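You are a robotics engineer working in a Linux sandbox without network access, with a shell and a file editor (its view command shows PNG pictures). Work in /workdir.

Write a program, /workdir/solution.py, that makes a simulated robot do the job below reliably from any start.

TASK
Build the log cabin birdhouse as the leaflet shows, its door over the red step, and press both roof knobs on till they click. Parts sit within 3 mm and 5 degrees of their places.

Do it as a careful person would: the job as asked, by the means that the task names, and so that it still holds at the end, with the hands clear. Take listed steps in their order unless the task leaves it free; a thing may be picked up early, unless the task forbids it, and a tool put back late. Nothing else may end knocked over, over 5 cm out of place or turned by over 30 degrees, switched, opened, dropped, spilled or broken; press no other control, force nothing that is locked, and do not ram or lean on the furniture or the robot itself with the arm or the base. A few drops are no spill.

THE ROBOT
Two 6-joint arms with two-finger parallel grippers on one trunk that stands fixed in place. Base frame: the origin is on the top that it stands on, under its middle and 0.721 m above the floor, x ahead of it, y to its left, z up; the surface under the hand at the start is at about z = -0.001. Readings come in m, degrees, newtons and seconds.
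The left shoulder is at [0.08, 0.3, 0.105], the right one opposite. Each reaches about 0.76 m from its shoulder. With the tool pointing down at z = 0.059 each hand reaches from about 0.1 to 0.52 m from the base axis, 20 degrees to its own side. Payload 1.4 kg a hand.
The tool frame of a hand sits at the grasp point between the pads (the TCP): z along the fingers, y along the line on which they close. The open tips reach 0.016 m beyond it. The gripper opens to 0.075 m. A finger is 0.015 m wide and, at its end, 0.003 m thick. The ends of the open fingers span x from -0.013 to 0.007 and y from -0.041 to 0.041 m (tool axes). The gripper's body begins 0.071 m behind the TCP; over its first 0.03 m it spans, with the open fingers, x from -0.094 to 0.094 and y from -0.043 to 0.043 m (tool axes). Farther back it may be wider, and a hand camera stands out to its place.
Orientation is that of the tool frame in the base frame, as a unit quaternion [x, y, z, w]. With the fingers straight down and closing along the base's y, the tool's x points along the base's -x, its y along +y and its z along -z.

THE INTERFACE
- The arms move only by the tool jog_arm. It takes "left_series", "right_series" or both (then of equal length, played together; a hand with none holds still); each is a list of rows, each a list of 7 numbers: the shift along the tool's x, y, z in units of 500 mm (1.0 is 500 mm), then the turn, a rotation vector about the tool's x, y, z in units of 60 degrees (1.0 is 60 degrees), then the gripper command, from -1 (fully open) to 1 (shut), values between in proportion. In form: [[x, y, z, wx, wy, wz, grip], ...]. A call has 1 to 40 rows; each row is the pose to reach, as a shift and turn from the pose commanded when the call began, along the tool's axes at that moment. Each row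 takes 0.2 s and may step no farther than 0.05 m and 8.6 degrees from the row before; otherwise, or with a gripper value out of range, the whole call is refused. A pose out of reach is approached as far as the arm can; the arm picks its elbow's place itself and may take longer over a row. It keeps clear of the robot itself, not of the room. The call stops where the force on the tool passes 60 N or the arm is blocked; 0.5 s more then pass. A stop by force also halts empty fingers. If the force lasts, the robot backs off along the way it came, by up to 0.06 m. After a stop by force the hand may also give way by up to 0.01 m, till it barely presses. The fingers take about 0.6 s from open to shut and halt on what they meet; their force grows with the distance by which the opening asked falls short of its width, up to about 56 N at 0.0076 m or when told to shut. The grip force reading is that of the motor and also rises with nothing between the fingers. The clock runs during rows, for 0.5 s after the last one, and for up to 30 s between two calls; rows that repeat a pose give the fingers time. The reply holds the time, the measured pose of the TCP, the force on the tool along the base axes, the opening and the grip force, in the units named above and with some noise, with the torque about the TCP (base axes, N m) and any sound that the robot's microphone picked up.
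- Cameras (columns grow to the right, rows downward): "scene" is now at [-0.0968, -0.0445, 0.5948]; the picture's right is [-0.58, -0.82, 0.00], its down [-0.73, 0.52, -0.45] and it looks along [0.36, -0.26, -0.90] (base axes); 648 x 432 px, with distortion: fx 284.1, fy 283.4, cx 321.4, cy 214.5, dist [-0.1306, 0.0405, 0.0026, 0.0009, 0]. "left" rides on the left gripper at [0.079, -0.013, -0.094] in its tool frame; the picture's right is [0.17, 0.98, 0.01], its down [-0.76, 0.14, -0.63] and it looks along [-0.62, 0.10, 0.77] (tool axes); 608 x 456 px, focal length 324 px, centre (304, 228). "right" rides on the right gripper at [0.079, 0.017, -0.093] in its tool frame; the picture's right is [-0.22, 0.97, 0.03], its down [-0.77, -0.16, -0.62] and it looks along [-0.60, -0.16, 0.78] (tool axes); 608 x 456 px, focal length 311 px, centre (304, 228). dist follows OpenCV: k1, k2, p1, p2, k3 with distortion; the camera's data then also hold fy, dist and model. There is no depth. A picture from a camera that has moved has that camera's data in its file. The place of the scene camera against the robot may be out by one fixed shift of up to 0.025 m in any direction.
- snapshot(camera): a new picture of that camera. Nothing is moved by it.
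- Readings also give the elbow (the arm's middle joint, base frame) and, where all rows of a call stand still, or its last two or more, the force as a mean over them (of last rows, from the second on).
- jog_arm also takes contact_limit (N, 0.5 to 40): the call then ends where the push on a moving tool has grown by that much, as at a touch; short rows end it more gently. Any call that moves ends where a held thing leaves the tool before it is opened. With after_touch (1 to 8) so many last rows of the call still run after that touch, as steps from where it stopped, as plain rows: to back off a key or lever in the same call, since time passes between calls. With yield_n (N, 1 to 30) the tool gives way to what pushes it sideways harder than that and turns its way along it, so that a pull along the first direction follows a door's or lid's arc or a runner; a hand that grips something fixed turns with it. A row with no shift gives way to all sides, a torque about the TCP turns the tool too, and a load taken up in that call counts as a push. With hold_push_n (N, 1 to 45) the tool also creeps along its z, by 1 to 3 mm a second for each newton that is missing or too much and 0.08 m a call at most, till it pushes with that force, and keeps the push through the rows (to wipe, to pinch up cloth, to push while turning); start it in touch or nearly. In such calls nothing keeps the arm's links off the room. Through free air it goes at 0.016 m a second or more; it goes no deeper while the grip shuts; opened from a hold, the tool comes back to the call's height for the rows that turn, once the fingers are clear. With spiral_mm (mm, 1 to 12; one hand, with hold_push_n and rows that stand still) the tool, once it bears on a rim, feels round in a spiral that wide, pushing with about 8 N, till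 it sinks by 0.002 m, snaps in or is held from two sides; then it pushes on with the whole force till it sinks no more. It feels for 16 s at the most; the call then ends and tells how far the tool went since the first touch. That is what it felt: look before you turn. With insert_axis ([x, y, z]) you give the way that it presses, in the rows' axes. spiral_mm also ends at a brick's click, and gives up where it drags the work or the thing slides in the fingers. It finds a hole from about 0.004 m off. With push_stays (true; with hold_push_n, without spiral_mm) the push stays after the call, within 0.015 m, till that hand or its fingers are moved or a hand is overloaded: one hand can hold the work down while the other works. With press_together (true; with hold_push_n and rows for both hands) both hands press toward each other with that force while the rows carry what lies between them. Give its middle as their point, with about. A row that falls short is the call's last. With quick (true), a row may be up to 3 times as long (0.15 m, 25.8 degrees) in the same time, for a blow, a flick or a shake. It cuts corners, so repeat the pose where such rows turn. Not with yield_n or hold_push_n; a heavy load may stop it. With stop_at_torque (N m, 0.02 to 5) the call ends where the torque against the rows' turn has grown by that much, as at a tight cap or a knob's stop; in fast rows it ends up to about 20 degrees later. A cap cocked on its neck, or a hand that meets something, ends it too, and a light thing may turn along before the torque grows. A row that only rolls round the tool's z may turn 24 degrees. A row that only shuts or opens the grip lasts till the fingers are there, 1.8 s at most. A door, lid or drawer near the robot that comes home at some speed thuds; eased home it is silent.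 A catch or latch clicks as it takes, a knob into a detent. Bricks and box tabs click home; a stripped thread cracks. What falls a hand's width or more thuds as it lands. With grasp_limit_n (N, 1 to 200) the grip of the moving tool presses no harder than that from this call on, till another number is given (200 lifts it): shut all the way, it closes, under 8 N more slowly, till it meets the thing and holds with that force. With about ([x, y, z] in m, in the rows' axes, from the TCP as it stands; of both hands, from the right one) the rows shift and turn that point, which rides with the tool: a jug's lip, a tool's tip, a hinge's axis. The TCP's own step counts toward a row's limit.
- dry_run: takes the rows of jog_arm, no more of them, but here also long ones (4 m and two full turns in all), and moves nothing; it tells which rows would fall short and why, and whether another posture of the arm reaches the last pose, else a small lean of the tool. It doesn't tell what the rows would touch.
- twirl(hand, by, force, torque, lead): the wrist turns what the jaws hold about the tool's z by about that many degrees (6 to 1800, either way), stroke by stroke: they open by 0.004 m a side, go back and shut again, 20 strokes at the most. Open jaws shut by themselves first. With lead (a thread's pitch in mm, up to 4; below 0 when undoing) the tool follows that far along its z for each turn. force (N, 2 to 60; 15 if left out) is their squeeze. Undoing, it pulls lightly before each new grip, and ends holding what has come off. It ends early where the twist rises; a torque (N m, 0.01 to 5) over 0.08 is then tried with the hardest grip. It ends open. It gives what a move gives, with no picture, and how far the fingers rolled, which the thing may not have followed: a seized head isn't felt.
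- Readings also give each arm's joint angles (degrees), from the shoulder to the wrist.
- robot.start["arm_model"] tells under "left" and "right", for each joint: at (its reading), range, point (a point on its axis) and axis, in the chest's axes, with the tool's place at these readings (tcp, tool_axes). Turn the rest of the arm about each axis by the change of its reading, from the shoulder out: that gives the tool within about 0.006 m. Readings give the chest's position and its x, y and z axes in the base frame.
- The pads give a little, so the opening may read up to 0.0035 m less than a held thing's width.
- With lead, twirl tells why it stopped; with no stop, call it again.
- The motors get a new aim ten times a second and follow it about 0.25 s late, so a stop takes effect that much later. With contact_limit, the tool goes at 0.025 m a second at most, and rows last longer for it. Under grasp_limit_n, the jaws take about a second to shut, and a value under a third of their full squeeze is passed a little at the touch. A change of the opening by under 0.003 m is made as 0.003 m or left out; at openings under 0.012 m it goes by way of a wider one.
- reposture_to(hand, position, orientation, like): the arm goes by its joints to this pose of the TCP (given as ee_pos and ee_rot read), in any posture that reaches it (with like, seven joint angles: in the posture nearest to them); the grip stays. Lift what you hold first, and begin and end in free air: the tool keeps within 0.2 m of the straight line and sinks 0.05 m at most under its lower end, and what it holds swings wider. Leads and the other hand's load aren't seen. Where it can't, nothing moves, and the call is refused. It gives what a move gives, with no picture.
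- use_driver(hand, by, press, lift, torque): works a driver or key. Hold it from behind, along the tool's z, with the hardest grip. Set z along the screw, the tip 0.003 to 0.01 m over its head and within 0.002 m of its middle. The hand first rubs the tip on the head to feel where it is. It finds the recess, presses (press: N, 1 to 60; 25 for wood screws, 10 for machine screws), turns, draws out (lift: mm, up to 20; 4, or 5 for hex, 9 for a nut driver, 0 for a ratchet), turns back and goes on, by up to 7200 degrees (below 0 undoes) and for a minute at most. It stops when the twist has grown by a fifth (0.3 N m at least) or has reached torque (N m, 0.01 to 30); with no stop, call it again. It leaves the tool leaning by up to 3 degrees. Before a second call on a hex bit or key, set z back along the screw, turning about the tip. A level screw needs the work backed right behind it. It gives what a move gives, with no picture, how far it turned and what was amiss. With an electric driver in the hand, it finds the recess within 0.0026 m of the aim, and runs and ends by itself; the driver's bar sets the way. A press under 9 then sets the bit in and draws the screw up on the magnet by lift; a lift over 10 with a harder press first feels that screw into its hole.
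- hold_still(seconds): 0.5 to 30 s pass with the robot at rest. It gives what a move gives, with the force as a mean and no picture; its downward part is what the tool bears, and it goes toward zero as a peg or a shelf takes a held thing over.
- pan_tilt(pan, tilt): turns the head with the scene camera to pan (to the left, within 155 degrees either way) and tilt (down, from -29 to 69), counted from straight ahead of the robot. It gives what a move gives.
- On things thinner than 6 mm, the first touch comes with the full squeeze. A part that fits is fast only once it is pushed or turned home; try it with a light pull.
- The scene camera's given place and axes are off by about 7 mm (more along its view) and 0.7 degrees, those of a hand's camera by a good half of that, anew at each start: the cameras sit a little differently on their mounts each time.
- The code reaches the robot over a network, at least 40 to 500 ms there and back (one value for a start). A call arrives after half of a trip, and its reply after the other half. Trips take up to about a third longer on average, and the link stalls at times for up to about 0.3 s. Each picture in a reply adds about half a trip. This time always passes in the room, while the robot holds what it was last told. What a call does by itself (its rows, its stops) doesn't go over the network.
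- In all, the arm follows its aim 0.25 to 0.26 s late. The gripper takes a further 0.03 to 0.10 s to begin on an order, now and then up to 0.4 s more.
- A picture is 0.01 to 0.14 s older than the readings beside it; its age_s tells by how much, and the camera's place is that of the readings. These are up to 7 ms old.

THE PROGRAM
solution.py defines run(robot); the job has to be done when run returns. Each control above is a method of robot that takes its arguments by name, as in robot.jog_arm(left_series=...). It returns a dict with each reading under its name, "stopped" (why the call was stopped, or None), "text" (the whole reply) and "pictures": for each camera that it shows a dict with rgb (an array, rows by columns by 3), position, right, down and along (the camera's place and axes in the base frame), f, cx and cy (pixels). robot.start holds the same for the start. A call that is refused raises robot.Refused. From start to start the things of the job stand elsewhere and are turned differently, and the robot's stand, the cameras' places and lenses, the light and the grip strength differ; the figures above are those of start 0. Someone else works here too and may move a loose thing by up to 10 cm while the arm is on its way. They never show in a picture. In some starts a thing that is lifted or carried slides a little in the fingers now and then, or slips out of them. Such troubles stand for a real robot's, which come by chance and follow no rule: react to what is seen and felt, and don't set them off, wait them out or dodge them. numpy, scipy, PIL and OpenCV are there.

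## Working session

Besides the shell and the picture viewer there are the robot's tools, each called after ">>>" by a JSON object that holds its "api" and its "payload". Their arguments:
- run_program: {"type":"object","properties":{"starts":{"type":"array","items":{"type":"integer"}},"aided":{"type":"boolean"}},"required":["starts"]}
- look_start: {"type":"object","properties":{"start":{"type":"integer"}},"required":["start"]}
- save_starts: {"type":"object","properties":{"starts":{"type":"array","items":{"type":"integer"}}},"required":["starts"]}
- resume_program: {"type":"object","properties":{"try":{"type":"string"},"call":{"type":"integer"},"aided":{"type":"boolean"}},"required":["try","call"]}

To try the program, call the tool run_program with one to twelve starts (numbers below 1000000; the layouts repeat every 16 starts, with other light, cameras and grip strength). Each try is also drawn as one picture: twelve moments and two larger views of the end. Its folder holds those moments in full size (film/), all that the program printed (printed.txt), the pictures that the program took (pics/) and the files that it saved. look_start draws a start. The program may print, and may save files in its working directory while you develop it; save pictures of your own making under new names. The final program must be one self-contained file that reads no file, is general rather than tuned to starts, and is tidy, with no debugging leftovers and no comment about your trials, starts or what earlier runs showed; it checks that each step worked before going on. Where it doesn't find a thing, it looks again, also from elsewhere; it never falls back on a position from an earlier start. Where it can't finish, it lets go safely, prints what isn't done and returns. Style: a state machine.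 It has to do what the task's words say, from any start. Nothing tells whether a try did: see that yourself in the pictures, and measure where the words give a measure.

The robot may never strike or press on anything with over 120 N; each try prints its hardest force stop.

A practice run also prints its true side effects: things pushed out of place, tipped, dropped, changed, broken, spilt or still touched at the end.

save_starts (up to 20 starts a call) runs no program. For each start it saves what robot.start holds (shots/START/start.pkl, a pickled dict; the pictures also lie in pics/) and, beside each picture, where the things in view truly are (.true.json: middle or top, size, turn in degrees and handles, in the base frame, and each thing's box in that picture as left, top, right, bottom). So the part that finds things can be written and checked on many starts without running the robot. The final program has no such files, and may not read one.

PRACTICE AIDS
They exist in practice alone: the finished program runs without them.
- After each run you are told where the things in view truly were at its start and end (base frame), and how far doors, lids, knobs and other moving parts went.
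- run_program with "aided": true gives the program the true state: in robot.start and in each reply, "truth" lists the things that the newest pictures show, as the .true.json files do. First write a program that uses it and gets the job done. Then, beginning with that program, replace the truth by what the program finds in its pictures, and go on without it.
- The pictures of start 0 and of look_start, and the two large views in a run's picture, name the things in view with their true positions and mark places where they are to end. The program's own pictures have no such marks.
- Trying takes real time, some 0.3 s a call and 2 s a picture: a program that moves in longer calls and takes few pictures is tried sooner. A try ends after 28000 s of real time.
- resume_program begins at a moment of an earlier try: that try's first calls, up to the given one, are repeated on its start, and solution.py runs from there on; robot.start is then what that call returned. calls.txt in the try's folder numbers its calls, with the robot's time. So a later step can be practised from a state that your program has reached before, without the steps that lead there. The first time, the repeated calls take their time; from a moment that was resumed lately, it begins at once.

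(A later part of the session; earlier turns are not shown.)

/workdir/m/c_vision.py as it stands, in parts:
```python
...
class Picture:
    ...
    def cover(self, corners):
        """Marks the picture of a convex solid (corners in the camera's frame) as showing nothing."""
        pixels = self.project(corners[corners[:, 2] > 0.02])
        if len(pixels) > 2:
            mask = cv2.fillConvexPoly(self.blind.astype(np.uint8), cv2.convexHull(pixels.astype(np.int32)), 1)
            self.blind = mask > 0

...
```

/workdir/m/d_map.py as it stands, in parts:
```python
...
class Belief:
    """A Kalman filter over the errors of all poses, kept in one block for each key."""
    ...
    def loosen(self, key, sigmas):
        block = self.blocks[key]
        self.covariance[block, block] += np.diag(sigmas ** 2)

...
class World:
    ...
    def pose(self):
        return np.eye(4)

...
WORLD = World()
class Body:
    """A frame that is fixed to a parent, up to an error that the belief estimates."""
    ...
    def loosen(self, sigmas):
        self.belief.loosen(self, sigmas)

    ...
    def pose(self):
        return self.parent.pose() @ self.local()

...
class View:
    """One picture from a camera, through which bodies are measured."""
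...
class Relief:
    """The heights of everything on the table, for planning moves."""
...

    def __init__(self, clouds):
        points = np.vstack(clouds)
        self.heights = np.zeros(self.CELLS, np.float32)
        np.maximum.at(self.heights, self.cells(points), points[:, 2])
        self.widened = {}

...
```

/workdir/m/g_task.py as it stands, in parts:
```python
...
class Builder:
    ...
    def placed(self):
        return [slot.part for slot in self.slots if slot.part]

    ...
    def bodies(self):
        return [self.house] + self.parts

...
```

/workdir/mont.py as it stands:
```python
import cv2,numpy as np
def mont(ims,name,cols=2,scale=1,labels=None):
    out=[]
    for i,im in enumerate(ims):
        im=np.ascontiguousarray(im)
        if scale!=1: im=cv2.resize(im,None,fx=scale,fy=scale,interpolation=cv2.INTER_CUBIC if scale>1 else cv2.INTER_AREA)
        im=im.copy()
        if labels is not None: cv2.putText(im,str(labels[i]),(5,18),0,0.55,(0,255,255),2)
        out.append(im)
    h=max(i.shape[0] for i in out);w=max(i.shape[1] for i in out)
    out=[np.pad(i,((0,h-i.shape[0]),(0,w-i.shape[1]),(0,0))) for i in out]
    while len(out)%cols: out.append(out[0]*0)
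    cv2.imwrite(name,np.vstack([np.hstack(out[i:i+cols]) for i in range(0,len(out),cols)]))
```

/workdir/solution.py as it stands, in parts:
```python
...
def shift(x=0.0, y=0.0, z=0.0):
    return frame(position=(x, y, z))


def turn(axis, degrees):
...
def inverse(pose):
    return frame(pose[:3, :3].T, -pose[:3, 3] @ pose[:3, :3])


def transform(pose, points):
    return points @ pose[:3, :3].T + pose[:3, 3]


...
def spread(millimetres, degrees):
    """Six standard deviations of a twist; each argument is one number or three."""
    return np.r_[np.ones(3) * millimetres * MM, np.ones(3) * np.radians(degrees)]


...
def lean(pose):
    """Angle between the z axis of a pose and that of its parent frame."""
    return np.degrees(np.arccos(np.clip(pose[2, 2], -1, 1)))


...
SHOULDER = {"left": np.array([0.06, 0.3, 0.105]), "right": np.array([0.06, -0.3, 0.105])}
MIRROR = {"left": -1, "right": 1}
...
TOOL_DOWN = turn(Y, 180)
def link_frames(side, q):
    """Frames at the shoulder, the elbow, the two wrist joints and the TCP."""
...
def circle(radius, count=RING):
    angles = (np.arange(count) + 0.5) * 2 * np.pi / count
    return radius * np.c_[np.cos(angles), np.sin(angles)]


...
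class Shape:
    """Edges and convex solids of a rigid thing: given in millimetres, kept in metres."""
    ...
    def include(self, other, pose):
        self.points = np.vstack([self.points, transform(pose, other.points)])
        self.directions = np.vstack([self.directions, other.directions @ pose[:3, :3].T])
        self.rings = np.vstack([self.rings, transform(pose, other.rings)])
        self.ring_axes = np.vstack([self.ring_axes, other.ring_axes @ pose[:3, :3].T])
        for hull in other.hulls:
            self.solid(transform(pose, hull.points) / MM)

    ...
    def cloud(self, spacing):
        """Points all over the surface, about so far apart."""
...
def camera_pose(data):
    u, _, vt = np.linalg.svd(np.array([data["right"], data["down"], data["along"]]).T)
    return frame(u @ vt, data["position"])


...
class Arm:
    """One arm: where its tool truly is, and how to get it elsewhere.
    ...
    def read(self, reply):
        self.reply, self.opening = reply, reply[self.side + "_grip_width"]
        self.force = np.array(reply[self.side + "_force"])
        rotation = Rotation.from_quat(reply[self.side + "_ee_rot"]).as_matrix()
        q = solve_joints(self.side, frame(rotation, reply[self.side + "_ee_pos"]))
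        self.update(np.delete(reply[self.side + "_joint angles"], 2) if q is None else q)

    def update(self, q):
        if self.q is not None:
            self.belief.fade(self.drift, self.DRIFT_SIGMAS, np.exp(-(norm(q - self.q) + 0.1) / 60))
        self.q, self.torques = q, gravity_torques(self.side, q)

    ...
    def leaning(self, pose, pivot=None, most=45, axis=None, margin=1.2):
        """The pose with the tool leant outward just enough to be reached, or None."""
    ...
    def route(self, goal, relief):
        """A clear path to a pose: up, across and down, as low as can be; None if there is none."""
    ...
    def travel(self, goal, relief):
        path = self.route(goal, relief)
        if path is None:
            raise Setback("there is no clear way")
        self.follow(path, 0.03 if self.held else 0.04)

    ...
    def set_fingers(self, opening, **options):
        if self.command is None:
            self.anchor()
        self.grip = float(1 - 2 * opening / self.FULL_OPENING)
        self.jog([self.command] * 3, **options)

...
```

View /workdir/v/a.png

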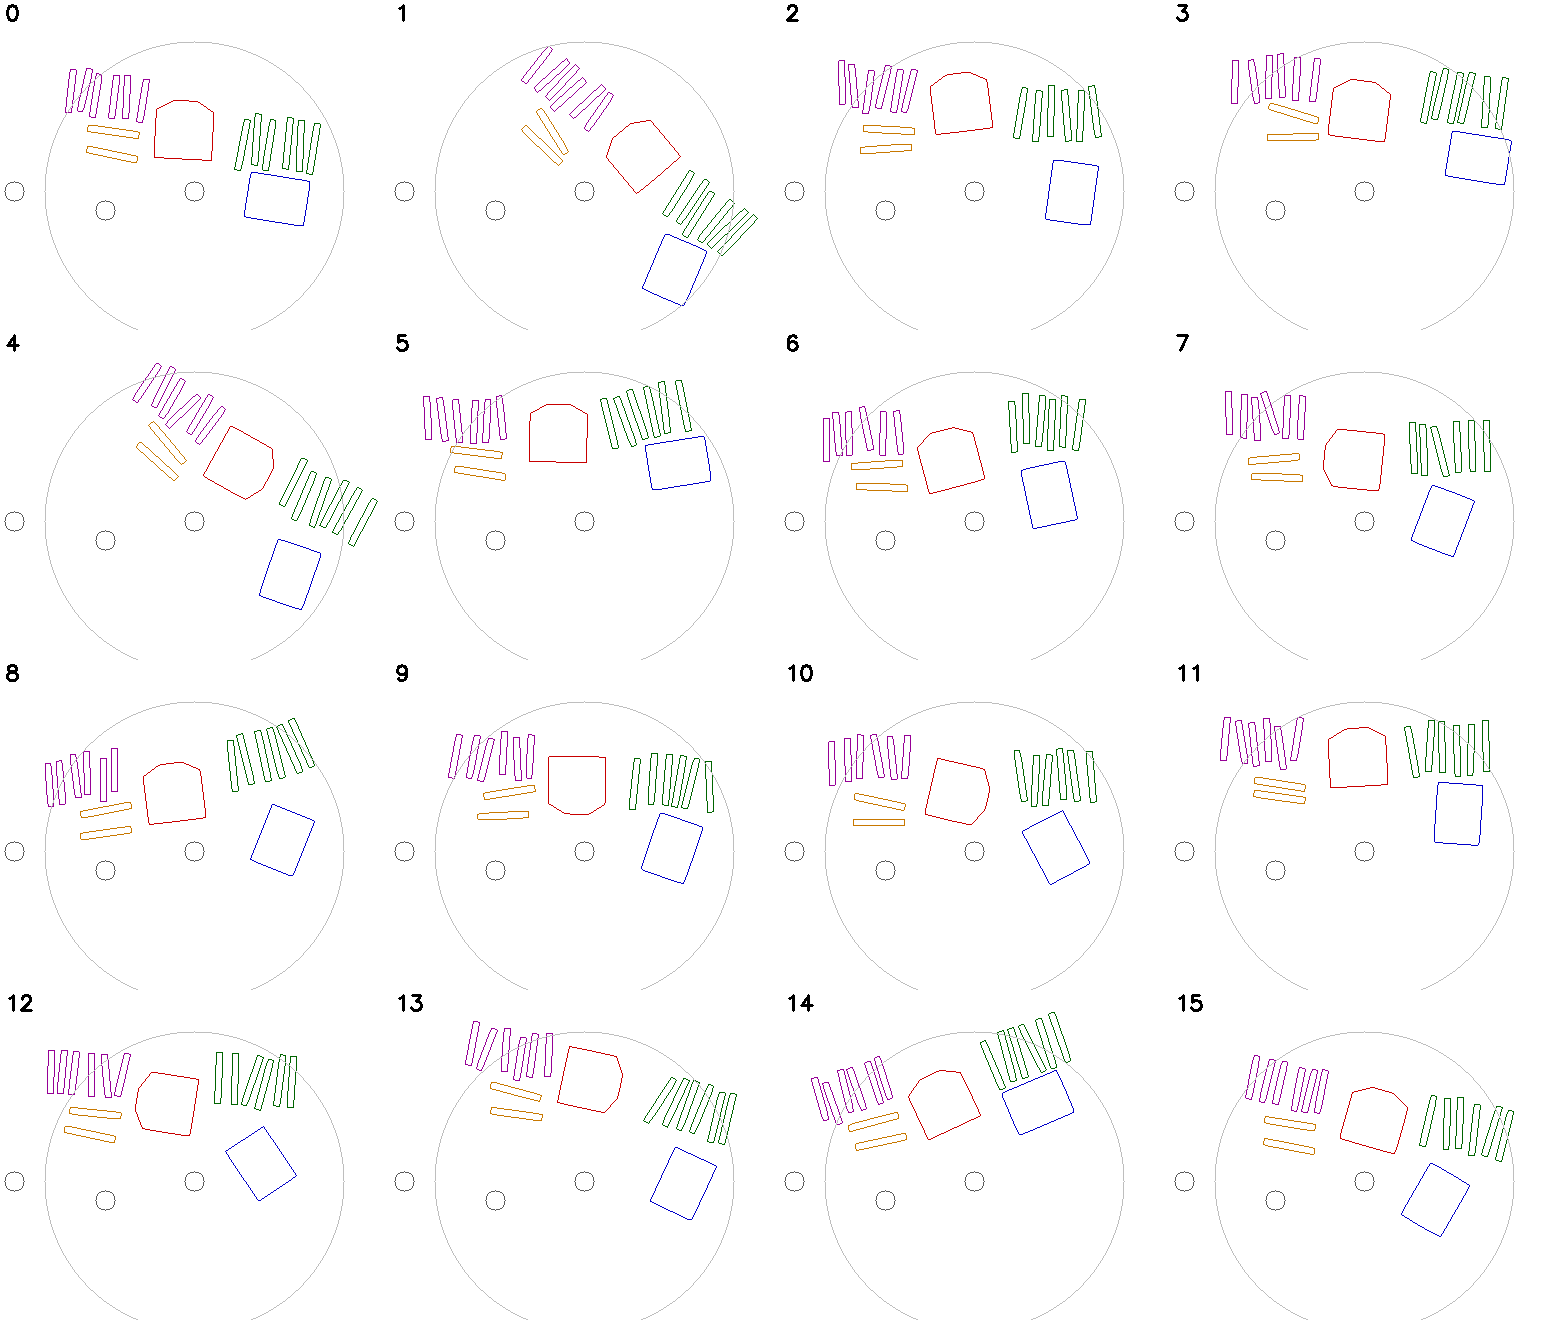

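View /workdir/start0/pics/000_scene.png

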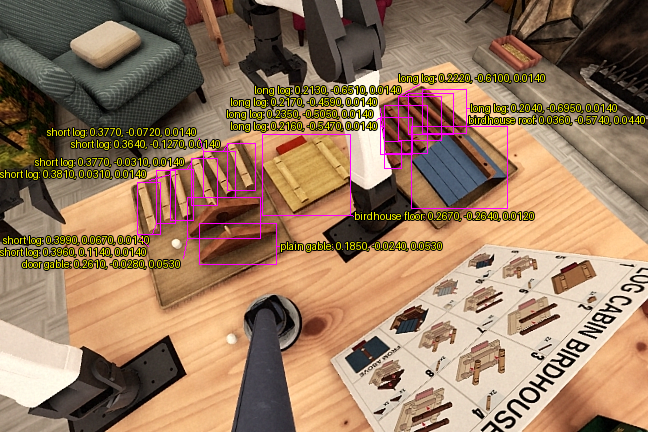

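```bash
cd /workdir && cp -r m m_ctx2 && git mv 2>/dev/null; mv m/g_task.py m/h_task.py && sed -i 's/\[a-g\]_/[a-h]_/' dv.py && cat > m/g_bench.py <<'E'


# -------------------------------------------------------------------------------- the bench

BALL = np.vstack([placed(circle(1, 8), axis, 0) for axis in (X, Y, Z)])
POLE = np.linspace([0, 0, 0], [-0.16, 0, 0.56], 15)
UNSEEN_HEIGHT = 0.104


def joined(bodies):
    """One shape of several bodies, in the frame of the first."""
    whole, back = Shape(), inverse(bodies[0].pose())
    for body in bodies:
        whole.include(body.kind.shape, back @ body.pose())
    return whole


class Bench:
    """The robot and all that is known about the things on the table."""

    def __init__(self, robot):
        self.robot, self.belief = robot, Belief()
        self.base = Body(self.belief, WORLD, shift(z=0.005), spread([0, 0, 4], [0.15, 0.15, 0]))
        self.right, self.left = self.arms = [Arm(robot, side, self.base) for side in ("right", "left")]
        head = Body(self.belief, self.base, np.eye(4), spread(11, 0))
        self.eye = Body(self.belief, head, np.eye(4), spread(6, 0.6))
        self.things, self.surveyed = [], False

    def loose(self, kind=None):
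        return [thing for thing in self.things if thing.parent is WORLD and kind in (None, thing.kind)]

    def relief(self, without=None):
        clouds = [transform(thing.pose(), thing.kind.shape.cloud(0.003)) for thing in self.things
                  if thing is not without and not isinstance(thing.parent, Arm)]
        posts = [(point, 0.025) for point in POLE] + [((0, 0, 0), 0.05)]
        for centre, radius in posts + [(SHOULDER[side] + [0, 0, 0.025], 0.055) for side in SHOULDER]:
            clouds += [placed(circle(r, 150), Z, 0.04) + centre for r in np.arange(radius, 0, -0.003)]
        return Relief(clouds, 0 if self.surveyed else UNSEEN_HEIGHT)

    def mask_robot(self, view, looking=None):
        back = inverse(view.camera.pose()) @ self.base.pose()
        view.picture.cover(transform(back, (POLE[:, None] + 0.025 * BALL).reshape(-1, 3)))
        for arm in self.arms:
            frames = link_frames(arm.side, arm.q)
            joints = [SHOULDER[arm.side] * [1, 1, 0.3], *(link[:3, 3] for link in frames[:4]),
                      transform(frames[4], np.array([-0.03, 0, -0.04]))]
            for a, b in list(zip(joints, joints[1:]))[:1 if arm is looking else None]:
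                view.picture.cover(transform(back, (np.linspace(a, b, 5)[:, None] + 0.045 * BALL).reshape(-1, 3)))
        return view

    def look(self, arm):
        """A picture of an arm's camera."""
        return self.mask_robot(arm.look(self.things), arm)

    def overview(self, *pan_tilt):
        """A picture of the scene camera, after turning the head if angles are given."""
        if pan_tilt:
            self.robot.pan_tilt(pan=pan_tilt[0], tilt=pan_tilt[1])
            self.eye.loosen(spread(1, 0.3))
        data = self.robot.snapshot(camera="scene")["pictures"]["scene"]
        self.eye.nominal = camera_pose(data)
        return self.mask_robot(View(data, self.eye, self.things))
E
python - <<'E'
import re
p='/workdir/m/d_map.py';s=open(p).read()
s=s.replace('''    def __init__(self, clouds):
        points = np.vstack(clouds)
        self.heights = np.zeros(self.CELLS, np.float32)''','''    def __init__(self, clouds, ground):
        points = np.vstack(clouds)
        self.heights = np.full(self.CELLS, ground, np.float32)''')
open(p,'w').write(s)
E
cat > collect.py <<'E'
import glob
src=''.join(open(f).read() for f in sorted(glob.glob('/workdir/m/[a-g]_*.py')))
src+='''
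import pickle
def dbg(*a,**k):pass
def trace_fit(*a):pass
def name_of(b):return ''
def run(robot):
    LOG=[]
    def pack(d): return dict({k:v for k,v in d.items() if k!='rgb'},png=cv2.imencode('.png',d['rgb'][:,:,::-1])[1])
    b=Bench(robot)
    def snap(cam,tag):
        d=robot.snapshot(camera=cam)['pictures'][cam]
        LOG.append(dict(cam=cam,tag=tag,q=[a.q.copy() for a in b.arms],opening=[a.opening for a in b.arms],data=pack(d)))
    rel=b.relief()
    def stop(arm,az,r,z=0.19):
        az*=MIRROR[arm.side]
        P=shift(*SHOULDER[arm.side][:2],z)@turn(Z,az)@shift(r)@TOOL_DOWN
        arm.travel(arm.leaning(P,margin=3),rel)
    try:
        for a in b.arms: a.set_fingers(0.002)
        stop(b.left,-55,.3)
        for az in (60,32,4,-24,-52,-80,-108):
            for r in (.25,.37):
                stop(b.right,az,r);snap('right',(az,r))
            if az==60:
                robot.pan_tilt(pan=-75,tilt=69);snap('scene','r')
            if az==-80:
                robot.pan_tilt(pan=-10,tilt=66);snap('scene','l')
        stop(b.right,-55,.3)
        for az in (25,50,75):
            for r in (.25,.37):
                stop(b.left,az,r);snap('left',(az,r))
    except Exception:
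        import traceback;traceback.print_exc()
    pickle.dump(LOG,open('log.pkl','wb'))
'''
open('solution.py','w').write(src)
E
python collect.py && cat > t1.py <<'E'
__name__='x';exec(open('h6.py').read())
r=pickle.load(open('shots/0/start.pkl','rb'))
class R: start=r
b=Bench(R);rel=b.relief();arm=b.right
for az in (60,32,4,-24,-52,-80,-108):
  for rr in (.25,.37):
    P=shift(*SHOULDER[arm.side][:2],.19)@turn(Z,az)@shift(rr)@TOOL_DOWN;g=arm.leaning(P,margin=3);p=arm.route(g,rel)
    if az in(60,4):print(az,rr,180-lean(g),p and len(p),p and p[-1])
    if not p: print('none',az,rr)
    else: arm.update(p[-1])
for z in(.17,.185,.205):
  print(z,[round(180-lean(arm.leaning(shift(.06+rr,-.3,z)@TOOL_DOWN,margin=2.5)),1) for rr in(.13,.17,.21,.25,.3,.35,.4,.45)])
E
python t1.py
```

```text
60 0.25 5.0 43 [60.    1.68 88.48 84.84 90.   -0.  ]
60 0.37 10.999999999999972 16 [60.   24.51 59.78 84.71 90.   -0.  ]
4 0.25 5.0 19 [ 4.    1.68 88.48 84.84 90.    0.  ]
4 0.37 10.999999999999972 16 [ 4.   24.51 59.78 84.71 90.    0.  ]
0.17 [np.float64(6.0), np.float64(1.0), np.float64(0.0), np.float64(0.0), np.float64(1.5), np.float64(5.5), np.float64(10.0), np.float64(16.5)]
0.185 [np.float64(12.0), np.float64(6.0), np.float64(3.5), np.float64(3.5), np.float64(5.0), np.float64(8.0), np.float64(13.5), np.float64(19.5)]
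0.205 [np.float64(19.5), np.float64(13.5), np.float64(9.0), np.float64(8.5), np.float64(9.5), np.float64(12.0), np.float64(16.5), np.float64(22.5)]
```

>>> {"api": "run_program", "payload": {"starts": [16,17,18,19,20,21,22,24,25,27,29,30]}}

```text
start 16: the program ran to its end; ended at 58 s after 50 calls; force stops 0; side effects: none; picture: runs/010_start16/film.png
truly, at the start (base frame, m): birdhouse floor middle [0.267, -0.264, 0.012], turned 87.0 degrees; long log middle [0.204, -0.695, 0.014], turned 171.0 degrees; long log middle [0.213, -0.651, 0.014], turned -2.0 degrees; short log middle [0.364, -0.127, 0.014], turned -9.0 degrees; short log middle [0.377, -0.072, 0.014], turned -2.0 degrees; long log middle [0.222, -0.61, 0.014], turned -6.0 degrees; long log middle [0.216, -0.547, 0.014], turned -9.0 degrees; short log middle [0.377, -0.031, 0.014], turned -7.0 degrees; short log middle [0.381, 0.031, 0.014], turned -9.0 degrees; long log middle [0.235, -0.505, 0.014], turned 176.0 degrees; long log middle [0.217, -0.459, 0.014], turned -11.0 degrees; short log middle [0.399, 0.067, 0.014], turned 167.0 degrees; short log middle [0.396, 0.114, 0.014], turned -7.0 degrees; door gable middle [0.261, -0.028, 0.053], turned -98.0 degrees; plain gable middle [0.185, -0.024, 0.053], turned -102.0 degrees; birdhouse roof middle [0.036, -0.574, 0.044], turned -99.0 degrees
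truly, at the end (base frame, m): birdhouse floor middle [0.267, -0.264, 0.012], turned 87.0 degrees; long log middle [0.204, -0.695, 0.014], turned 171.0 degrees; long log middle [0.213, -0.651, 0.014], turned -2.0 degrees; short log middle [0.364, -0.127, 0.014], turned -9.0 degrees; short log middle [0.377, -0.072, 0.014], turned -2.0 degrees; long log middle [0.222, -0.61, 0.014], turned -6.0 degrees; long log middle [0.216, -0.547, 0.014], turned -9.0 degrees; short log middle [0.377, -0.031, 0.014], turned -7.0 degrees; short log middle [0.381, 0.031, 0.014], turned -9.0 degrees; long log middle [0.235, -0.505, 0.014], turned 176.0 degrees; long log middle [0.217, -0.459, 0.014], turned -11.0 degrees; short log middle [0.399, 0.067, 0.014], turned 167.0 degrees; short log middle [0.396, 0.114, 0.014], turned -7.0 degrees; door gable middle [0.261, -0.028, 0.053], turned -98.0 degrees; plain gable middle [0.185, -0.024, 0.053], turned -102.0 degrees; birdhouse roof middle [0.036, -0.574, 0.044], turned -99.0 degrees

start 17: the program ran to its end; ended at 75 s after 50 calls; force stops 0; side effects: none; picture: runs/010_start17/film.png
truly, at the start (base frame, m): birdhouse floor middle [0.19, -0.484, 0.004], turned 130.0 degrees; long log middle [-0.084, -0.809, 0.006], turned -44.0 degrees; long log middle [-0.061, -0.776, 0.006], turned -46.0 degrees; short log middle [0.327, -0.346, 0.006], turned -35.0 degrees; short log middle [0.361, -0.309, 0.006], turned -47.0 degrees; long log middle [-0.037, -0.736, 0.006], turned -39.0 degrees; long log middle [-0.014, -0.678, 0.006], turned -32.0 degrees; short log middle [0.385, -0.244, 0.006], turned -48.0 degrees; short log middle [0.425, -0.225, 0.006], turned -43.0 degrees; long log middle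 [0.027, -0.659, 0.006], turned 146.0 degrees; long log middle [0.054, -0.613, 0.006], turned -32.0 degrees; short log middle [0.448, -0.19, 0.006], turned -48.0 degrees; short log middle [0.484, -0.141, 0.006], turned -38.0 degrees; door gable middle [0.262, -0.192, 0.045], turned -148.0 degrees; plain gable middle [0.215, -0.157, 0.045], turned -134.0 degrees; birdhouse roof middle [-0.2, -0.599, 0.036], turned 157.0 degrees
truly, at the end (base frame, m): birdhouse floor middle [0.19, -0.484, 0.004], turned 130.0 degrees; long log middle [-0.084, -0.809, 0.006], turned -44.0 degrees; long log middle [-0.061, -0.776, 0.006], turned -46.0 degrees; short log middle [0.327, -0.346, 0.006], turned -35.0 degrees; short log middle [0.361, -0.309, 0.006], turned -47.0 degrees; long log middle [-0.037, -0.736, 0.006], turned -39.0 degrees; long log middle [-0.014, -0.678, 0.006], turned -32.0 degrees; short log middle [0.385, -0.244, 0.006], turned -48.0 degrees; short log middle [0.425, -0.225, 0.006], turned -43.0 degrees; long log middle [0.027, -0.659, 0.006], turned 146.0 degrees; long log middle [0.054, -0.613, 0.006], turned -32.0 degrees; short log middle [0.448, -0.19, 0.006], turned -48.0 degrees; short log middle [0.484, -0.141, 0.006], turned -38.0 degrees; door gable middle [0.262, -0.192, 0.045], turned -148.0 degrees; plain gable middle [0.215, -0.157, 0.045], turned -134.0 degrees; birdhouse roof middle [-0.2, -0.599, 0.036], turned 157.0 degrees

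start 18: the program ran to its end; ended at 57 s after 50 calls; force stops 0; side effects: none; picture: runs/010_start18/film.png
truly, at the start (base frame, m): birdhouse floor middle [0.359, -0.253, 0.01], turned 97.0 degrees; long log middle [0.328, -0.7, 0.013], turned -173.0 degrees; long log middle [0.312, -0.652, 0.013], turned -2.0 degrees; short log middle [0.396, -0.081, 0.013], turned -14.0 degrees; short log middle [0.397, -0.04, 0.013], turned -9.0 degrees; long log middle [0.315, -0.605, 0.013], turned 5.0 degrees; long log middle [0.33, -0.554, 0.013], turned -1.0 degrees; short log middle [0.41, 0.005, 0.013], turned -14.0 degrees; short log middle [0.393, 0.054, 0.013], turned -8.0 degrees; long log middle [0.312, -0.508, 0.013], turned 176.0 degrees; long log middle [0.323, -0.452, 0.013], turned -10.0 degrees; short log middle [0.414, 0.105, 0.013], turned 5.0 degrees; short log middle [0.425, 0.143, 0.013], turned 1.0 degrees; door gable middle [0.267, -0.013, 0.051], turned -93.0 degrees; plain gable middle [0.204, -0.003, 0.051], turned -86.0 degrees; birdhouse roof middle [0.058, -0.623, 0.039], turned 172.0 degrees
truly, at the end (base frame, m): birdhouse floor middle [0.359, -0.253, 0.01], turned 97.0 degrees; long log middle [0.328, -0.7, 0.013], turned -173.0 degrees; long log middle [0.312, -0.652, 0.013], turned -2.0 degrees; short log middle [0.396, -0.081, 0.013], turned -14.0 degrees; short log middle [0.397, -0.04, 0.013], turned -9.0 degrees; long log middle [0.315, -0.605, 0.013], turned 5.0 degrees; long log middle [0.33, -0.554, 0.013], turned -1.0 degrees; short log middle [0.41, 0.005, 0.013], turned -14.0 degrees; short log middle [0.393, 0.054, 0.013], turned -8.0 degrees; long log middle [0.312, -0.508, 0.013], turned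 176.0 degrees; long log middle [0.323, -0.452, 0.013], turned -10.0 degrees; short log middle [0.414, 0.105, 0.013], turned 5.0 degrees; short log middle [0.425, 0.143, 0.013], turned 1.0 degrees; door gable middle [0.267, -0.013, 0.051], turned -93.0 degrees; plain gable middle [0.204, -0.003, 0.051], turned -86.0 degrees; birdhouse roof middle [0.058, -0.623, 0.039], turned 172.0 degrees

start 19: the program ran to its end; ended at 69 s after 50 calls; force stops 0; side effects: none; picture: runs/010_start19/film.png
truly, at the start (base frame, m): birdhouse floor middle [0.334, -0.283, 0.012], turned 83.0 degrees; long log middle [0.355, -0.756, 0.015], turned -8.0 degrees; long log middle [0.359, -0.704, 0.015], turned -3.0 degrees; short log middle [0.433, -0.134, 0.015], turned -7.0 degrees; short log middle [0.437, -0.072, 0.015], turned -3.0 degrees; long log middle [0.373, -0.638, 0.015], turned -13.0 degrees; long log middle [0.373, -0.602, 0.015], turned 168.0 degrees; short log middle [0.448, -0.021, 0.015], turned 3.0 degrees; short log middle [0.444, 0.021, 0.015], turned -1.0 degrees; short log middle [0.428, 0.07, 0.015], turned 8.0 degrees; short log middle [0.426, 0.133, 0.015], turned -1.0 degrees; door gable middle [0.322, -0.062, 0.053], turned -107.0 degrees; plain gable middle [0.242, -0.059, 0.053], turned -89.0 degrees; birdhouse roof middle [0.173, -0.678, 0.042], turned 81.0 degrees; roof knob middle [0.295, 0.116, 0.015], turned -5.0 degrees; roof knob middle [0.276, -0.092, 0.015], turned -159.0 degrees
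truly, at the end (base frame, m): birdhouse floor middle [0.334, -0.283, 0.012], turned 83.0 degrees; long log middle [0.355, -0.756, 0.015], turned -8.0 degrees; long log middle [0.359, -0.704, 0.015], turned -3.0 degrees; short log middle [0.433, -0.134, 0.015], turned -7.0 degrees; short log middle [0.437, -0.072, 0.015], turned -3.0 degrees; long log middle [0.373, -0.638, 0.015], turned -13.0 degrees; long log middle [0.373, -0.602, 0.015], turned 168.0 degrees; short log middle [0.448, -0.021, 0.015], turned 3.0 degrees; short log middle [0.444, 0.021, 0.015], turned -1.0 degrees; long log middle [0.386, -0.551, 0.015], turned -13.0 degrees; long log middle [0.375, -0.511, 0.015], turned -11.0 degrees; short log middle [0.428, 0.07, 0.015], turned 8.0 degrees; short log middle [0.426, 0.133, 0.015], turned -1.0 degrees; door gable middle [0.322, -0.062, 0.053], turned -107.0 degrees; plain gable middle [0.242, -0.059, 0.053], turned -89.0 degrees; birdhouse roof middle [0.173, -0.678, 0.042], turned 81.0 degrees

start 20: the program ran to its end; ended at 60 s after 50 calls; force stops 0; side effects: none; picture: runs/010_start20/film.png
truly, at the start (base frame, m): birdhouse floor middle [0.25, -0.458, 0.009], turned -29.0 degrees; long log middle [0.059, -0.859, 0.012], turned -28.0 degrees; long log middle [0.096, -0.808, 0.012], turned -29.0 degrees; short log middle [0.382, -0.352, 0.012], turned -37.0 degrees; short log middle [0.418, -0.317, 0.012], turned -31.0 degrees; long log middle [0.12, -0.765, 0.012], turned -28.0 degrees; long log middle [0.126, -0.717, 0.012], turned -19.0 degrees; short log middle [0.429, -0.26, 0.012], turned -46.0 degrees; short log middle [0.471, -0.224, 0.012], turned -30.0 degrees; long log middle [0.146,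 -0.664, 0.012], turned -23.0 degrees; long log middle [0.192, -0.628, 0.012], turned -26.0 degrees; short log middle [0.509, -0.195, 0.012], turned -27.0 degrees; short log middle [0.524, -0.14, 0.012], turned -34.0 degrees; door gable middle [0.324, -0.208, 0.05], turned -140.0 degrees; plain gable middle [0.262, -0.174, 0.05], turned 48.0 degrees; birdhouse roof middle [-0.115, -0.617, 0.038], turned -19.0 degrees
truly, at the end (base frame, m): birdhouse floor middle [0.25, -0.458, 0.009], turned -29.0 degrees; long log middle [0.059, -0.859, 0.012], turned -28.0 degrees; long log middle [0.096, -0.808, 0.012], turned -29.0 degrees; short log middle [0.382, -0.352, 0.012], turned -37.0 degrees; short log middle [0.418, -0.317, 0.012], turned -31.0 degrees; long log middle [0.12, -0.765, 0.012], turned -28.0 degrees; long log middle [0.126, -0.717, 0.012], turned -19.0 degrees; short log middle [0.429, -0.26, 0.012], turned -46.0 degrees; short log middle [0.471, -0.224, 0.012], turned -30.0 degrees; long log middle [0.146, -0.664, 0.012], turned -23.0 degrees; long log middle [0.192, -0.628, 0.012], turned -26.0 degrees; short log middle [0.509, -0.195, 0.012], turned -27.0 degrees; short log middle [0.524, -0.14, 0.012], turned -34.0 degrees; door gable middle [0.324, -0.208, 0.05], turned -140.0 degrees; plain gable middle [0.262, -0.174, 0.05], turned 48.0 degrees; birdhouse roof middle [-0.115, -0.617, 0.038], turned -19.0 degrees

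start 21: the program ran to its end; ended at 56 s after 50 calls; force stops 0; side effects: none; picture: runs/010_start21/film.png
truly, at the start (base frame, m): birdhouse floor middle [0.357, -0.211, 0.009], turned 89.0 degrees; long log middle [0.448, -0.628, 0.012], turned 11.0 degrees; long log middle [0.442, -0.565, 0.012], turned 7.0 degrees; short log middle [0.408, -0.021, 0.012], turned 6.0 degrees; short log middle [0.397, 0.027, 0.012], turned -3.0 degrees; long log middle [0.428, -0.523, 0.012], turned 12.0 degrees; long log middle [0.419, -0.475, 0.012], turned 19.0 degrees; short log middle [0.394, 0.069, 0.012], turned -3.0 degrees; short log middle [0.396, 0.125, 0.012], turned 6.0 degrees; long log middle [0.395, -0.434, 0.012], turned 20.0 degrees; long log middle [0.388, -0.382, 0.012], turned -166.0 degrees; short log middle [0.402, 0.175, 0.012], turned 7.0 degrees; short log middle [0.406, 0.224, 0.012], turned -177.0 degrees; door gable middle [0.292, 0.062, 0.05], turned -97.0 degrees; plain gable middle [0.223, 0.049, 0.05], turned -99.0 degrees; birdhouse roof middle [0.256, -0.612, 0.039], turned 99.0 degrees
truly, at the end (base frame, m): birdhouse floor middle [0.357, -0.211, 0.009], turned 89.0 degrees; long log middle [0.448, -0.628, 0.012], turned 11.0 degrees; long log middle [0.442, -0.565, 0.012], turned 7.0 degrees; short log middle [0.408, -0.021, 0.012], turned 6.0 degrees; short log middle [0.397, 0.027, 0.012], turned -3.0 degrees; long log middle [0.428, -0.523, 0.012], turned 12.0 degrees; long log middle [0.419, -0.475, 0.012], turned 19.0 degrees; short log middle [0.394, 0.069, 0.012], turned -3.0 degrees; short log middle [0.396, 0.125, 0.012], turned 6.0 degrees; long log middle [0.395, -0.434, 0.012], turned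 20.0 degrees; long log middle [0.388, -0.382, 0.012], turned -166.0 degrees; short log middle [0.402, 0.175, 0.012], turned 7.0 degrees; short log middle [0.406, 0.224, 0.012], turned -177.0 degrees; door gable middle [0.292, 0.062, 0.05], turned -97.0 degrees; plain gable middle [0.223, 0.049, 0.05], turned -99.0 degrees; birdhouse roof middle [0.256, -0.612, 0.039], turned 99.0 degrees

start 22: the program ran to its end; ended at 65 s after 50 calls; force stops 0; side effects: none; picture: runs/010_start22/film.png
truly, at the start (base frame, m): birdhouse floor middle [0.272, -0.216, 0.011], turned 105.0 degrees; long log middle [0.384, -0.647, 0.014], turned -8.0 degrees; long log middle [0.395, -0.595, 0.014], turned -2.0 degrees; short log middle [0.358, -0.046, 0.014], turned 6.0 degrees; short log middle [0.355, 0.006, 0.014], turned 179.0 degrees; long log middle [0.384, -0.555, 0.014], turned -3.0 degrees; long log middle [0.396, -0.519, 0.014], turned -5.0 degrees; short log middle [0.372, 0.062, 0.014], turned 12.0 degrees; short log middle [0.355, 0.12, 0.014], turned 2.0 degrees; long log middle [0.405, -0.471, 0.014], turned 1.0 degrees; long log middle [0.378, -0.427, 0.014], turned 3.0 degrees; short log middle [0.354, 0.158, 0.014], turned 5.0 degrees; short log middle [0.334, 0.196, 0.014], turned 0.0 degrees; door gable middle [0.176, 0.009, 0.052], turned -92.0 degrees; plain gable middle [0.25, 0.026, 0.052], turned -86.0 degrees; birdhouse roof middle [0.151, -0.547, 0.04], turned 12.0 degrees
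truly, at the end (base frame, m): birdhouse floor middle [0.272, -0.216, 0.011], turned 105.0 degrees; long log middle [0.384, -0.647, 0.014], turned -8.0 degrees; long log middle [0.395, -0.595, 0.014], turned -2.0 degrees; short log middle [0.358, -0.046, 0.014], turned 6.0 degrees; short log middle [0.355, 0.006, 0.014], turned 179.0 degrees; long log middle [0.384, -0.555, 0.014], turned -3.0 degrees; long log middle [0.396, -0.519, 0.014], turned -5.0 degrees; short log middle [0.372, 0.062, 0.014], turned 12.0 degrees; short log middle [0.355, 0.12, 0.014], turned 2.0 degrees; long log middle [0.405, -0.471, 0.014], turned 1.0 degrees; long log middle [0.378, -0.427, 0.014], turned 3.0 degrees; short log middle [0.354, 0.158, 0.014], turned 5.0 degrees; short log middle [0.334, 0.196, 0.014], turned 0.0 degrees; door gable middle [0.176, 0.009, 0.052], turned -92.0 degrees; plain gable middle [0.25, 0.026, 0.052], turned -86.0 degrees; birdhouse roof middle [0.151, -0.547, 0.04], turned 12.0 degrees

start 24: the program ran to its end; ended at 80 s after 50 calls; force stops 0; side effects: none; picture: runs/010_start24/film.png
truly, at the start (base frame, m): birdhouse floor middle [0.259, -0.23, 0.007], turned 97.0 degrees; long log middle [0.423, -0.656, 0.009], turned -156.0 degrees; long log middle [0.404, -0.616, 0.009], turned 24.0 degrees; short log middle [0.332, -0.032, 0.009], turned 0.0 degrees; short log middle [0.3, 0.004, 0.009], turned 180.0 degrees; long log middle [0.39, -0.57, 0.009], turned 14.0 degrees; long log middle [0.38, -0.527, 0.009], turned 12.0 degrees; short log middle [0.323, 0.059, 0.009], turned 1.0 degrees; short log middle [0.313, 0.098, 0.009], turned 7.0 degrees; long log middle [0.369, -0.469, 0.009], turned -166.0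 degrees; long log middle [0.347, -0.426, 0.009], turned 6.0 degrees; short log middle [0.291, 0.147, 0.009], turned 5.0 degrees; short log middle [0.284, 0.185, 0.009], turned 4.0 degrees; door gable middle [0.123, -0.003, 0.048], turned -82.0 degrees; plain gable middle [0.2, -0.004, 0.048], turned -79.0 degrees; birdhouse roof middle [0.117, -0.612, 0.036], turned 151.0 degrees
truly, at the end (base frame, m): birdhouse floor middle [0.259, -0.23, 0.007], turned 97.0 degrees; long log middle [0.423, -0.656, 0.009], turned -156.0 degrees; long log middle [0.404, -0.616, 0.009], turned 24.0 degrees; short log middle [0.332, -0.032, 0.009], turned 0.0 degrees; short log middle [0.3, 0.004, 0.009], turned 180.0 degrees; long log middle [0.39, -0.57, 0.009], turned 14.0 degrees; long log middle [0.38, -0.527, 0.009], turned 12.0 degrees; short log middle [0.323, 0.059, 0.009], turned 1.0 degrees; short log middle [0.313, 0.098, 0.009], turned 7.0 degrees; long log middle [0.369, -0.469, 0.009], turned -166.0 degrees; long log middle [0.347, -0.426, 0.009], turned 6.0 degrees; short log middle [0.291, 0.147, 0.009], turned 5.0 degrees; short log middle [0.284, 0.185, 0.009], turned 4.0 degrees; door gable middle [0.123, -0.003, 0.048], turned -82.0 degrees; plain gable middle [0.2, -0.004, 0.048], turned -79.0 degrees; birdhouse roof middle [0.117, -0.612, 0.036], turned 151.0 degrees

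start 25: the program ran to its end; ended at 76 s after 50 calls; force stops 0; side effects: none; picture: runs/010_start25/film.png
truly, at the start (base frame, m): birdhouse floor middle [0.282, -0.273, 0.011], turned -91.0 degrees; long log middle [0.278, -0.715, 0.014], turned 2.0 degrees; long log middle [0.288, -0.653, 0.014], turned -14.0 degrees; short log middle [0.378, -0.117, 0.014], turned -3.0 degrees; short log middle [0.37, -0.074, 0.014], turned 3.0 degrees; long log middle [0.295, -0.614, 0.014], turned -10.0 degrees; long log middle [0.301, -0.575, 0.014], turned -5.0 degrees; short log middle [0.39, -0.028, 0.014], turned -3.0 degrees; short log middle [0.367, 0.03, 0.014], turned -14.0 degrees; long log middle [0.304, -0.526, 0.014], turned -4.0 degrees; long log middle [0.286, -0.466, 0.014], turned -6.0 degrees; short log middle [0.377, 0.073, 0.014], turned -11.0 degrees; short log middle [0.379, 0.132, 0.014], turned -10.0 degrees; door gable middle [0.181, -0.028, 0.052], turned -87.0 degrees; plain gable middle [0.259, -0.048, 0.052], turned 99.0 degrees; birdhouse roof middle [0.072, -0.59, 0.04], turned -19.0 degrees
truly, at the end (base frame, m): birdhouse floor middle [0.282, -0.273, 0.011], turned -91.0 degrees; long log middle [0.278, -0.715, 0.014], turned 2.0 degrees; long log middle [0.288, -0.653, 0.014], turned -14.0 degrees; short log middle [0.378, -0.117, 0.014], turned -3.0 degrees; short log middle [0.37, -0.074, 0.014], turned 3.0 degrees; long log middle [0.295, -0.614, 0.014], turned -10.0 degrees; long log middle [0.301, -0.575, 0.014], turned -5.0 degrees; short log middle [0.39, -0.028, 0.014], turned -3.0 degrees; short log middle [0.367, 0.03, 0.014], turned -14.0 degrees; long log middle [0.304, -0.526, 0.014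], turned -4.0 degrees; long log middle [0.286, -0.466, 0.014], turned -6.0 degrees; short log middle [0.377, 0.073, 0.014], turned -11.0 degrees; short log middle [0.379, 0.132, 0.014], turned -10.0 degrees; door gable middle [0.181, -0.028, 0.052], turned -87.0 degrees; plain gable middle [0.259, -0.048, 0.052], turned 99.0 degrees; birdhouse roof middle [0.072, -0.59, 0.04], turned -19.0 degrees

start 27: the program ran to its end; ended at 65 s after 50 calls; force stops 0; side effects: none; picture: runs/010_start27/film.png
truly, at the start (base frame, m): birdhouse floor middle [0.376, -0.276, 0.011], turned 93.0 degrees; long log middle [0.414, -0.703, 0.014], turned 1.0 degrees; long log middle [0.4, -0.653, 0.014], turned -2.0 degrees; short log middle [0.436, -0.074, 0.014], turned -9.0 degrees; short log middle [0.407, -0.018, 0.014], turned 8.0 degrees; long log middle [0.397, -0.607, 0.014], turned 2.0 degrees; long log middle [0.409, -0.557, 0.014], turned 1.0 degrees; short log middle [0.434, 0.024, 0.014], turned 3.0 degrees; short log middle [0.419, 0.07, 0.014], turned 6.0 degrees; long log middle [0.413, -0.517, 0.014], turned -4.0 degrees; long log middle [0.394, -0.456, 0.014], turned 10.0 degrees; short log middle [0.426, 0.111, 0.014], turned 9.0 degrees; short log middle [0.437, 0.166, 0.014], turned -5.0 degrees; door gable middle [0.243, -0.015, 0.052], turned -98.0 degrees; plain gable middle [0.286, -0.016, 0.052], turned 81.0 degrees; birdhouse roof middle [0.179, -0.592, 0.041], turned -15.0 degrees
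truly, at the end (base frame, m): birdhouse floor middle [0.376, -0.276, 0.011], turned 93.0 degrees; long log middle [0.414, -0.703, 0.014], turned 1.0 degrees; long log middle [0.4, -0.653, 0.014], turned -2.0 degrees; short log middle [0.436, -0.074, 0.014], turned -9.0 degrees; short log middle [0.407, -0.018, 0.014], turned 8.0 degrees; long log middle [0.397, -0.607, 0.014], turned 2.0 degrees; long log middle [0.409, -0.557, 0.014], turned 1.0 degrees; short log middle [0.434, 0.024, 0.014], turned 3.0 degrees; short log middle [0.419, 0.07, 0.014], turned 6.0 degrees; long log middle [0.413, -0.517, 0.014], turned -4.0 degrees; long log middle [0.394, -0.456, 0.014], turned 10.0 degrees; short log middle [0.426, 0.111, 0.014], turned 9.0 degrees; short log middle [0.437, 0.166, 0.014], turned -5.0 degrees; door gable middle [0.243, -0.015, 0.052], turned -98.0 degrees; plain gable middle [0.286, -0.016, 0.052], turned 81.0 degrees; birdhouse roof middle [0.179, -0.592, 0.041], turned -15.0 degrees

start 29: the program ran to its end; ended at 58 s after 50 calls; force stops 0; side effects: none; picture: runs/010_start29/film.png
truly, at the start (base frame, m): birdhouse floor middle [0.398, -0.323, 0.009], turned -12.0 degrees; long log middle [0.271, -0.775, 0.012], turned -13.0 degrees; long log middle [0.275, -0.738, 0.012], turned -13.0 degrees; short log middle [0.483, -0.179, 0.012], turned -2.0 degrees; short log middle [0.482, -0.125, 0.012], turned -8.0 degrees; long log middle [0.303, -0.689, 0.012], turned 158.0 degrees; long log middle [0.314, -0.643, 0.012], turned 160.0 degrees; short log middle [0.47, -0.083, 0.012], turned -9.0 degrees; short log middle [0.5, -0.036, 0.012], turned -4.0 degrees; long log middle [0.324, -0.602, 0.012], turned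 -25.0 degrees; long log middle [0.332, -0.551, 0.012], turned -33.0 degrees; short log middle [0.502, 0.028, 0.012], turned 159.0 degrees; short log middle [0.522, 0.075, 0.012], turned -11.0 degrees; door gable middle [0.361, -0.069, 0.05], turned -105.0 degrees; plain gable middle [0.286, -0.072, 0.05], turned -98.0 degrees; birdhouse roof middle [0.053, -0.628, 0.039], turned -25.0 degrees
truly, at the end (base frame, m): birdhouse floor middle [0.398, -0.323, 0.009], turned -12.0 degrees; long log middle [0.271, -0.775, 0.012], turned -13.0 degrees; long log middle [0.275, -0.738, 0.012], turned -13.0 degrees; short log middle [0.483, -0.179, 0.012], turned -2.0 degrees; short log middle [0.482, -0.125, 0.012], turned -8.0 degrees; long log middle [0.303, -0.689, 0.012], turned 158.0 degrees; long log middle [0.314, -0.643, 0.012], turned 160.0 degrees; short log middle [0.47, -0.083, 0.012], turned -9.0 degrees; short log middle [0.5, -0.036, 0.012], turned -4.0 degrees; long log middle [0.324, -0.602, 0.012], turned -25.0 degrees; long log middle [0.332, -0.551, 0.012], turned -33.0 degrees; short log middle [0.502, 0.028, 0.012], turned 159.0 degrees; short log middle [0.522, 0.075, 0.012], turned -11.0 degrees; door gable middle [0.361, -0.069, 0.05], turned -105.0 degrees; plain gable middle [0.286, -0.072, 0.05], turned -98.0 degrees; birdhouse roof middle [0.053, -0.628, 0.039], turned -25.0 degrees

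start 30: the program ran to its end; ended at 59 s after 50 calls; force stops 0; side effects: none; picture: runs/010_start30/film.png
truly, at the start (base frame, m): birdhouse floor middle [0.329, -0.191, 0.004], turned 115.0 degrees; long log middle [0.542, -0.583, 0.007], turned 19.0 degrees; long log middle [0.521, -0.537, 0.007], turned 18.0 degrees; short log middle [0.407, 0.005, 0.007], turned 18.0 degrees; short log middle [0.391, 0.036, 0.007], turned 18.0 degrees; long log middle [0.506, -0.491, 0.007], turned -153.0 degrees; long log middle [0.49, -0.444, 0.007], turned 17.0 degrees; short log middle [0.37, 0.094, 0.007], turned 19.0 degrees; short log middle [0.363, 0.131, 0.007], turned 14.0 degrees; long log middle [0.479, -0.407, 0.007], turned 15.0 degrees; long log middle [0.449, -0.359, 0.007], turned 23.0 degrees; short log middle [0.322, 0.175, 0.007], turned 19.0 degrees; short log middle [0.337, 0.216, 0.007], turned 16.0 degrees; door gable middle [0.194, 0.013, 0.045], turned 102.0 degrees; plain gable middle [0.261, 0.038, 0.045], turned -75.0 degrees; birdhouse roof middle [0.324, -0.51, 0.036], turned -67.0 degrees
truly, at the end (base frame, m): birdhouse floor middle [0.329, -0.191, 0.004], turned 115.0 degrees; long log middle [0.542, -0.583, 0.007], turned 19.0 degrees; long log middle [0.521, -0.537, 0.007], turned 18.0 degrees; short log middle [0.407, 0.005, 0.007], turned 18.0 degrees; short log middle [0.391, 0.036, 0.007], turned 18.0 degrees; long log middle [0.506, -0.491, 0.007], turned -153.0 degrees; long log middle [0.49, -0.444, 0.007], turned 17.0 degrees; short log middle [0.37, 0.094, 0.007], turned 19.0 degrees; short log middle [0.363, 0.131, 0.007], turned 14.0 degrees; long log middle [0.479, -0.407, 0.007],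 turned 15.0 degrees; long log middle [0.449, -0.359, 0.007], turned 23.0 degrees; short log middle [0.322, 0.175, 0.007], turned 19.0 degrees; short log middle [0.337, 0.216, 0.007], turned 16.0 degrees; door gable middle [0.194, 0.013, 0.045], turned 102.0 degrees; plain gable middle [0.261, 0.038, 0.045], turned -75.0 degrees; birdhouse roof middle [0.324, -0.51, 0.036], turned -67.0 degrees
```

```bash
cd /workdir
cat runs/010_start*/printed.txt | head; cat > t2.py <<'E'
import pickle,cv2,sys
from mont import *
L=pickle.load(open(f'runs/010_start{sys.argv[1]}/log.pkl','rb'))
ims=[cv2.resize(cv2.imdecode(e['data']['png'],1),(304,228),interpolation=cv2.INTER_AREA) for e in L]
mont(ims,'v/a.png',5,labels=[e['cam'][0]+str(e['tag']) for e in L])
E
python t2.py 24
```

```text
(no output)
```

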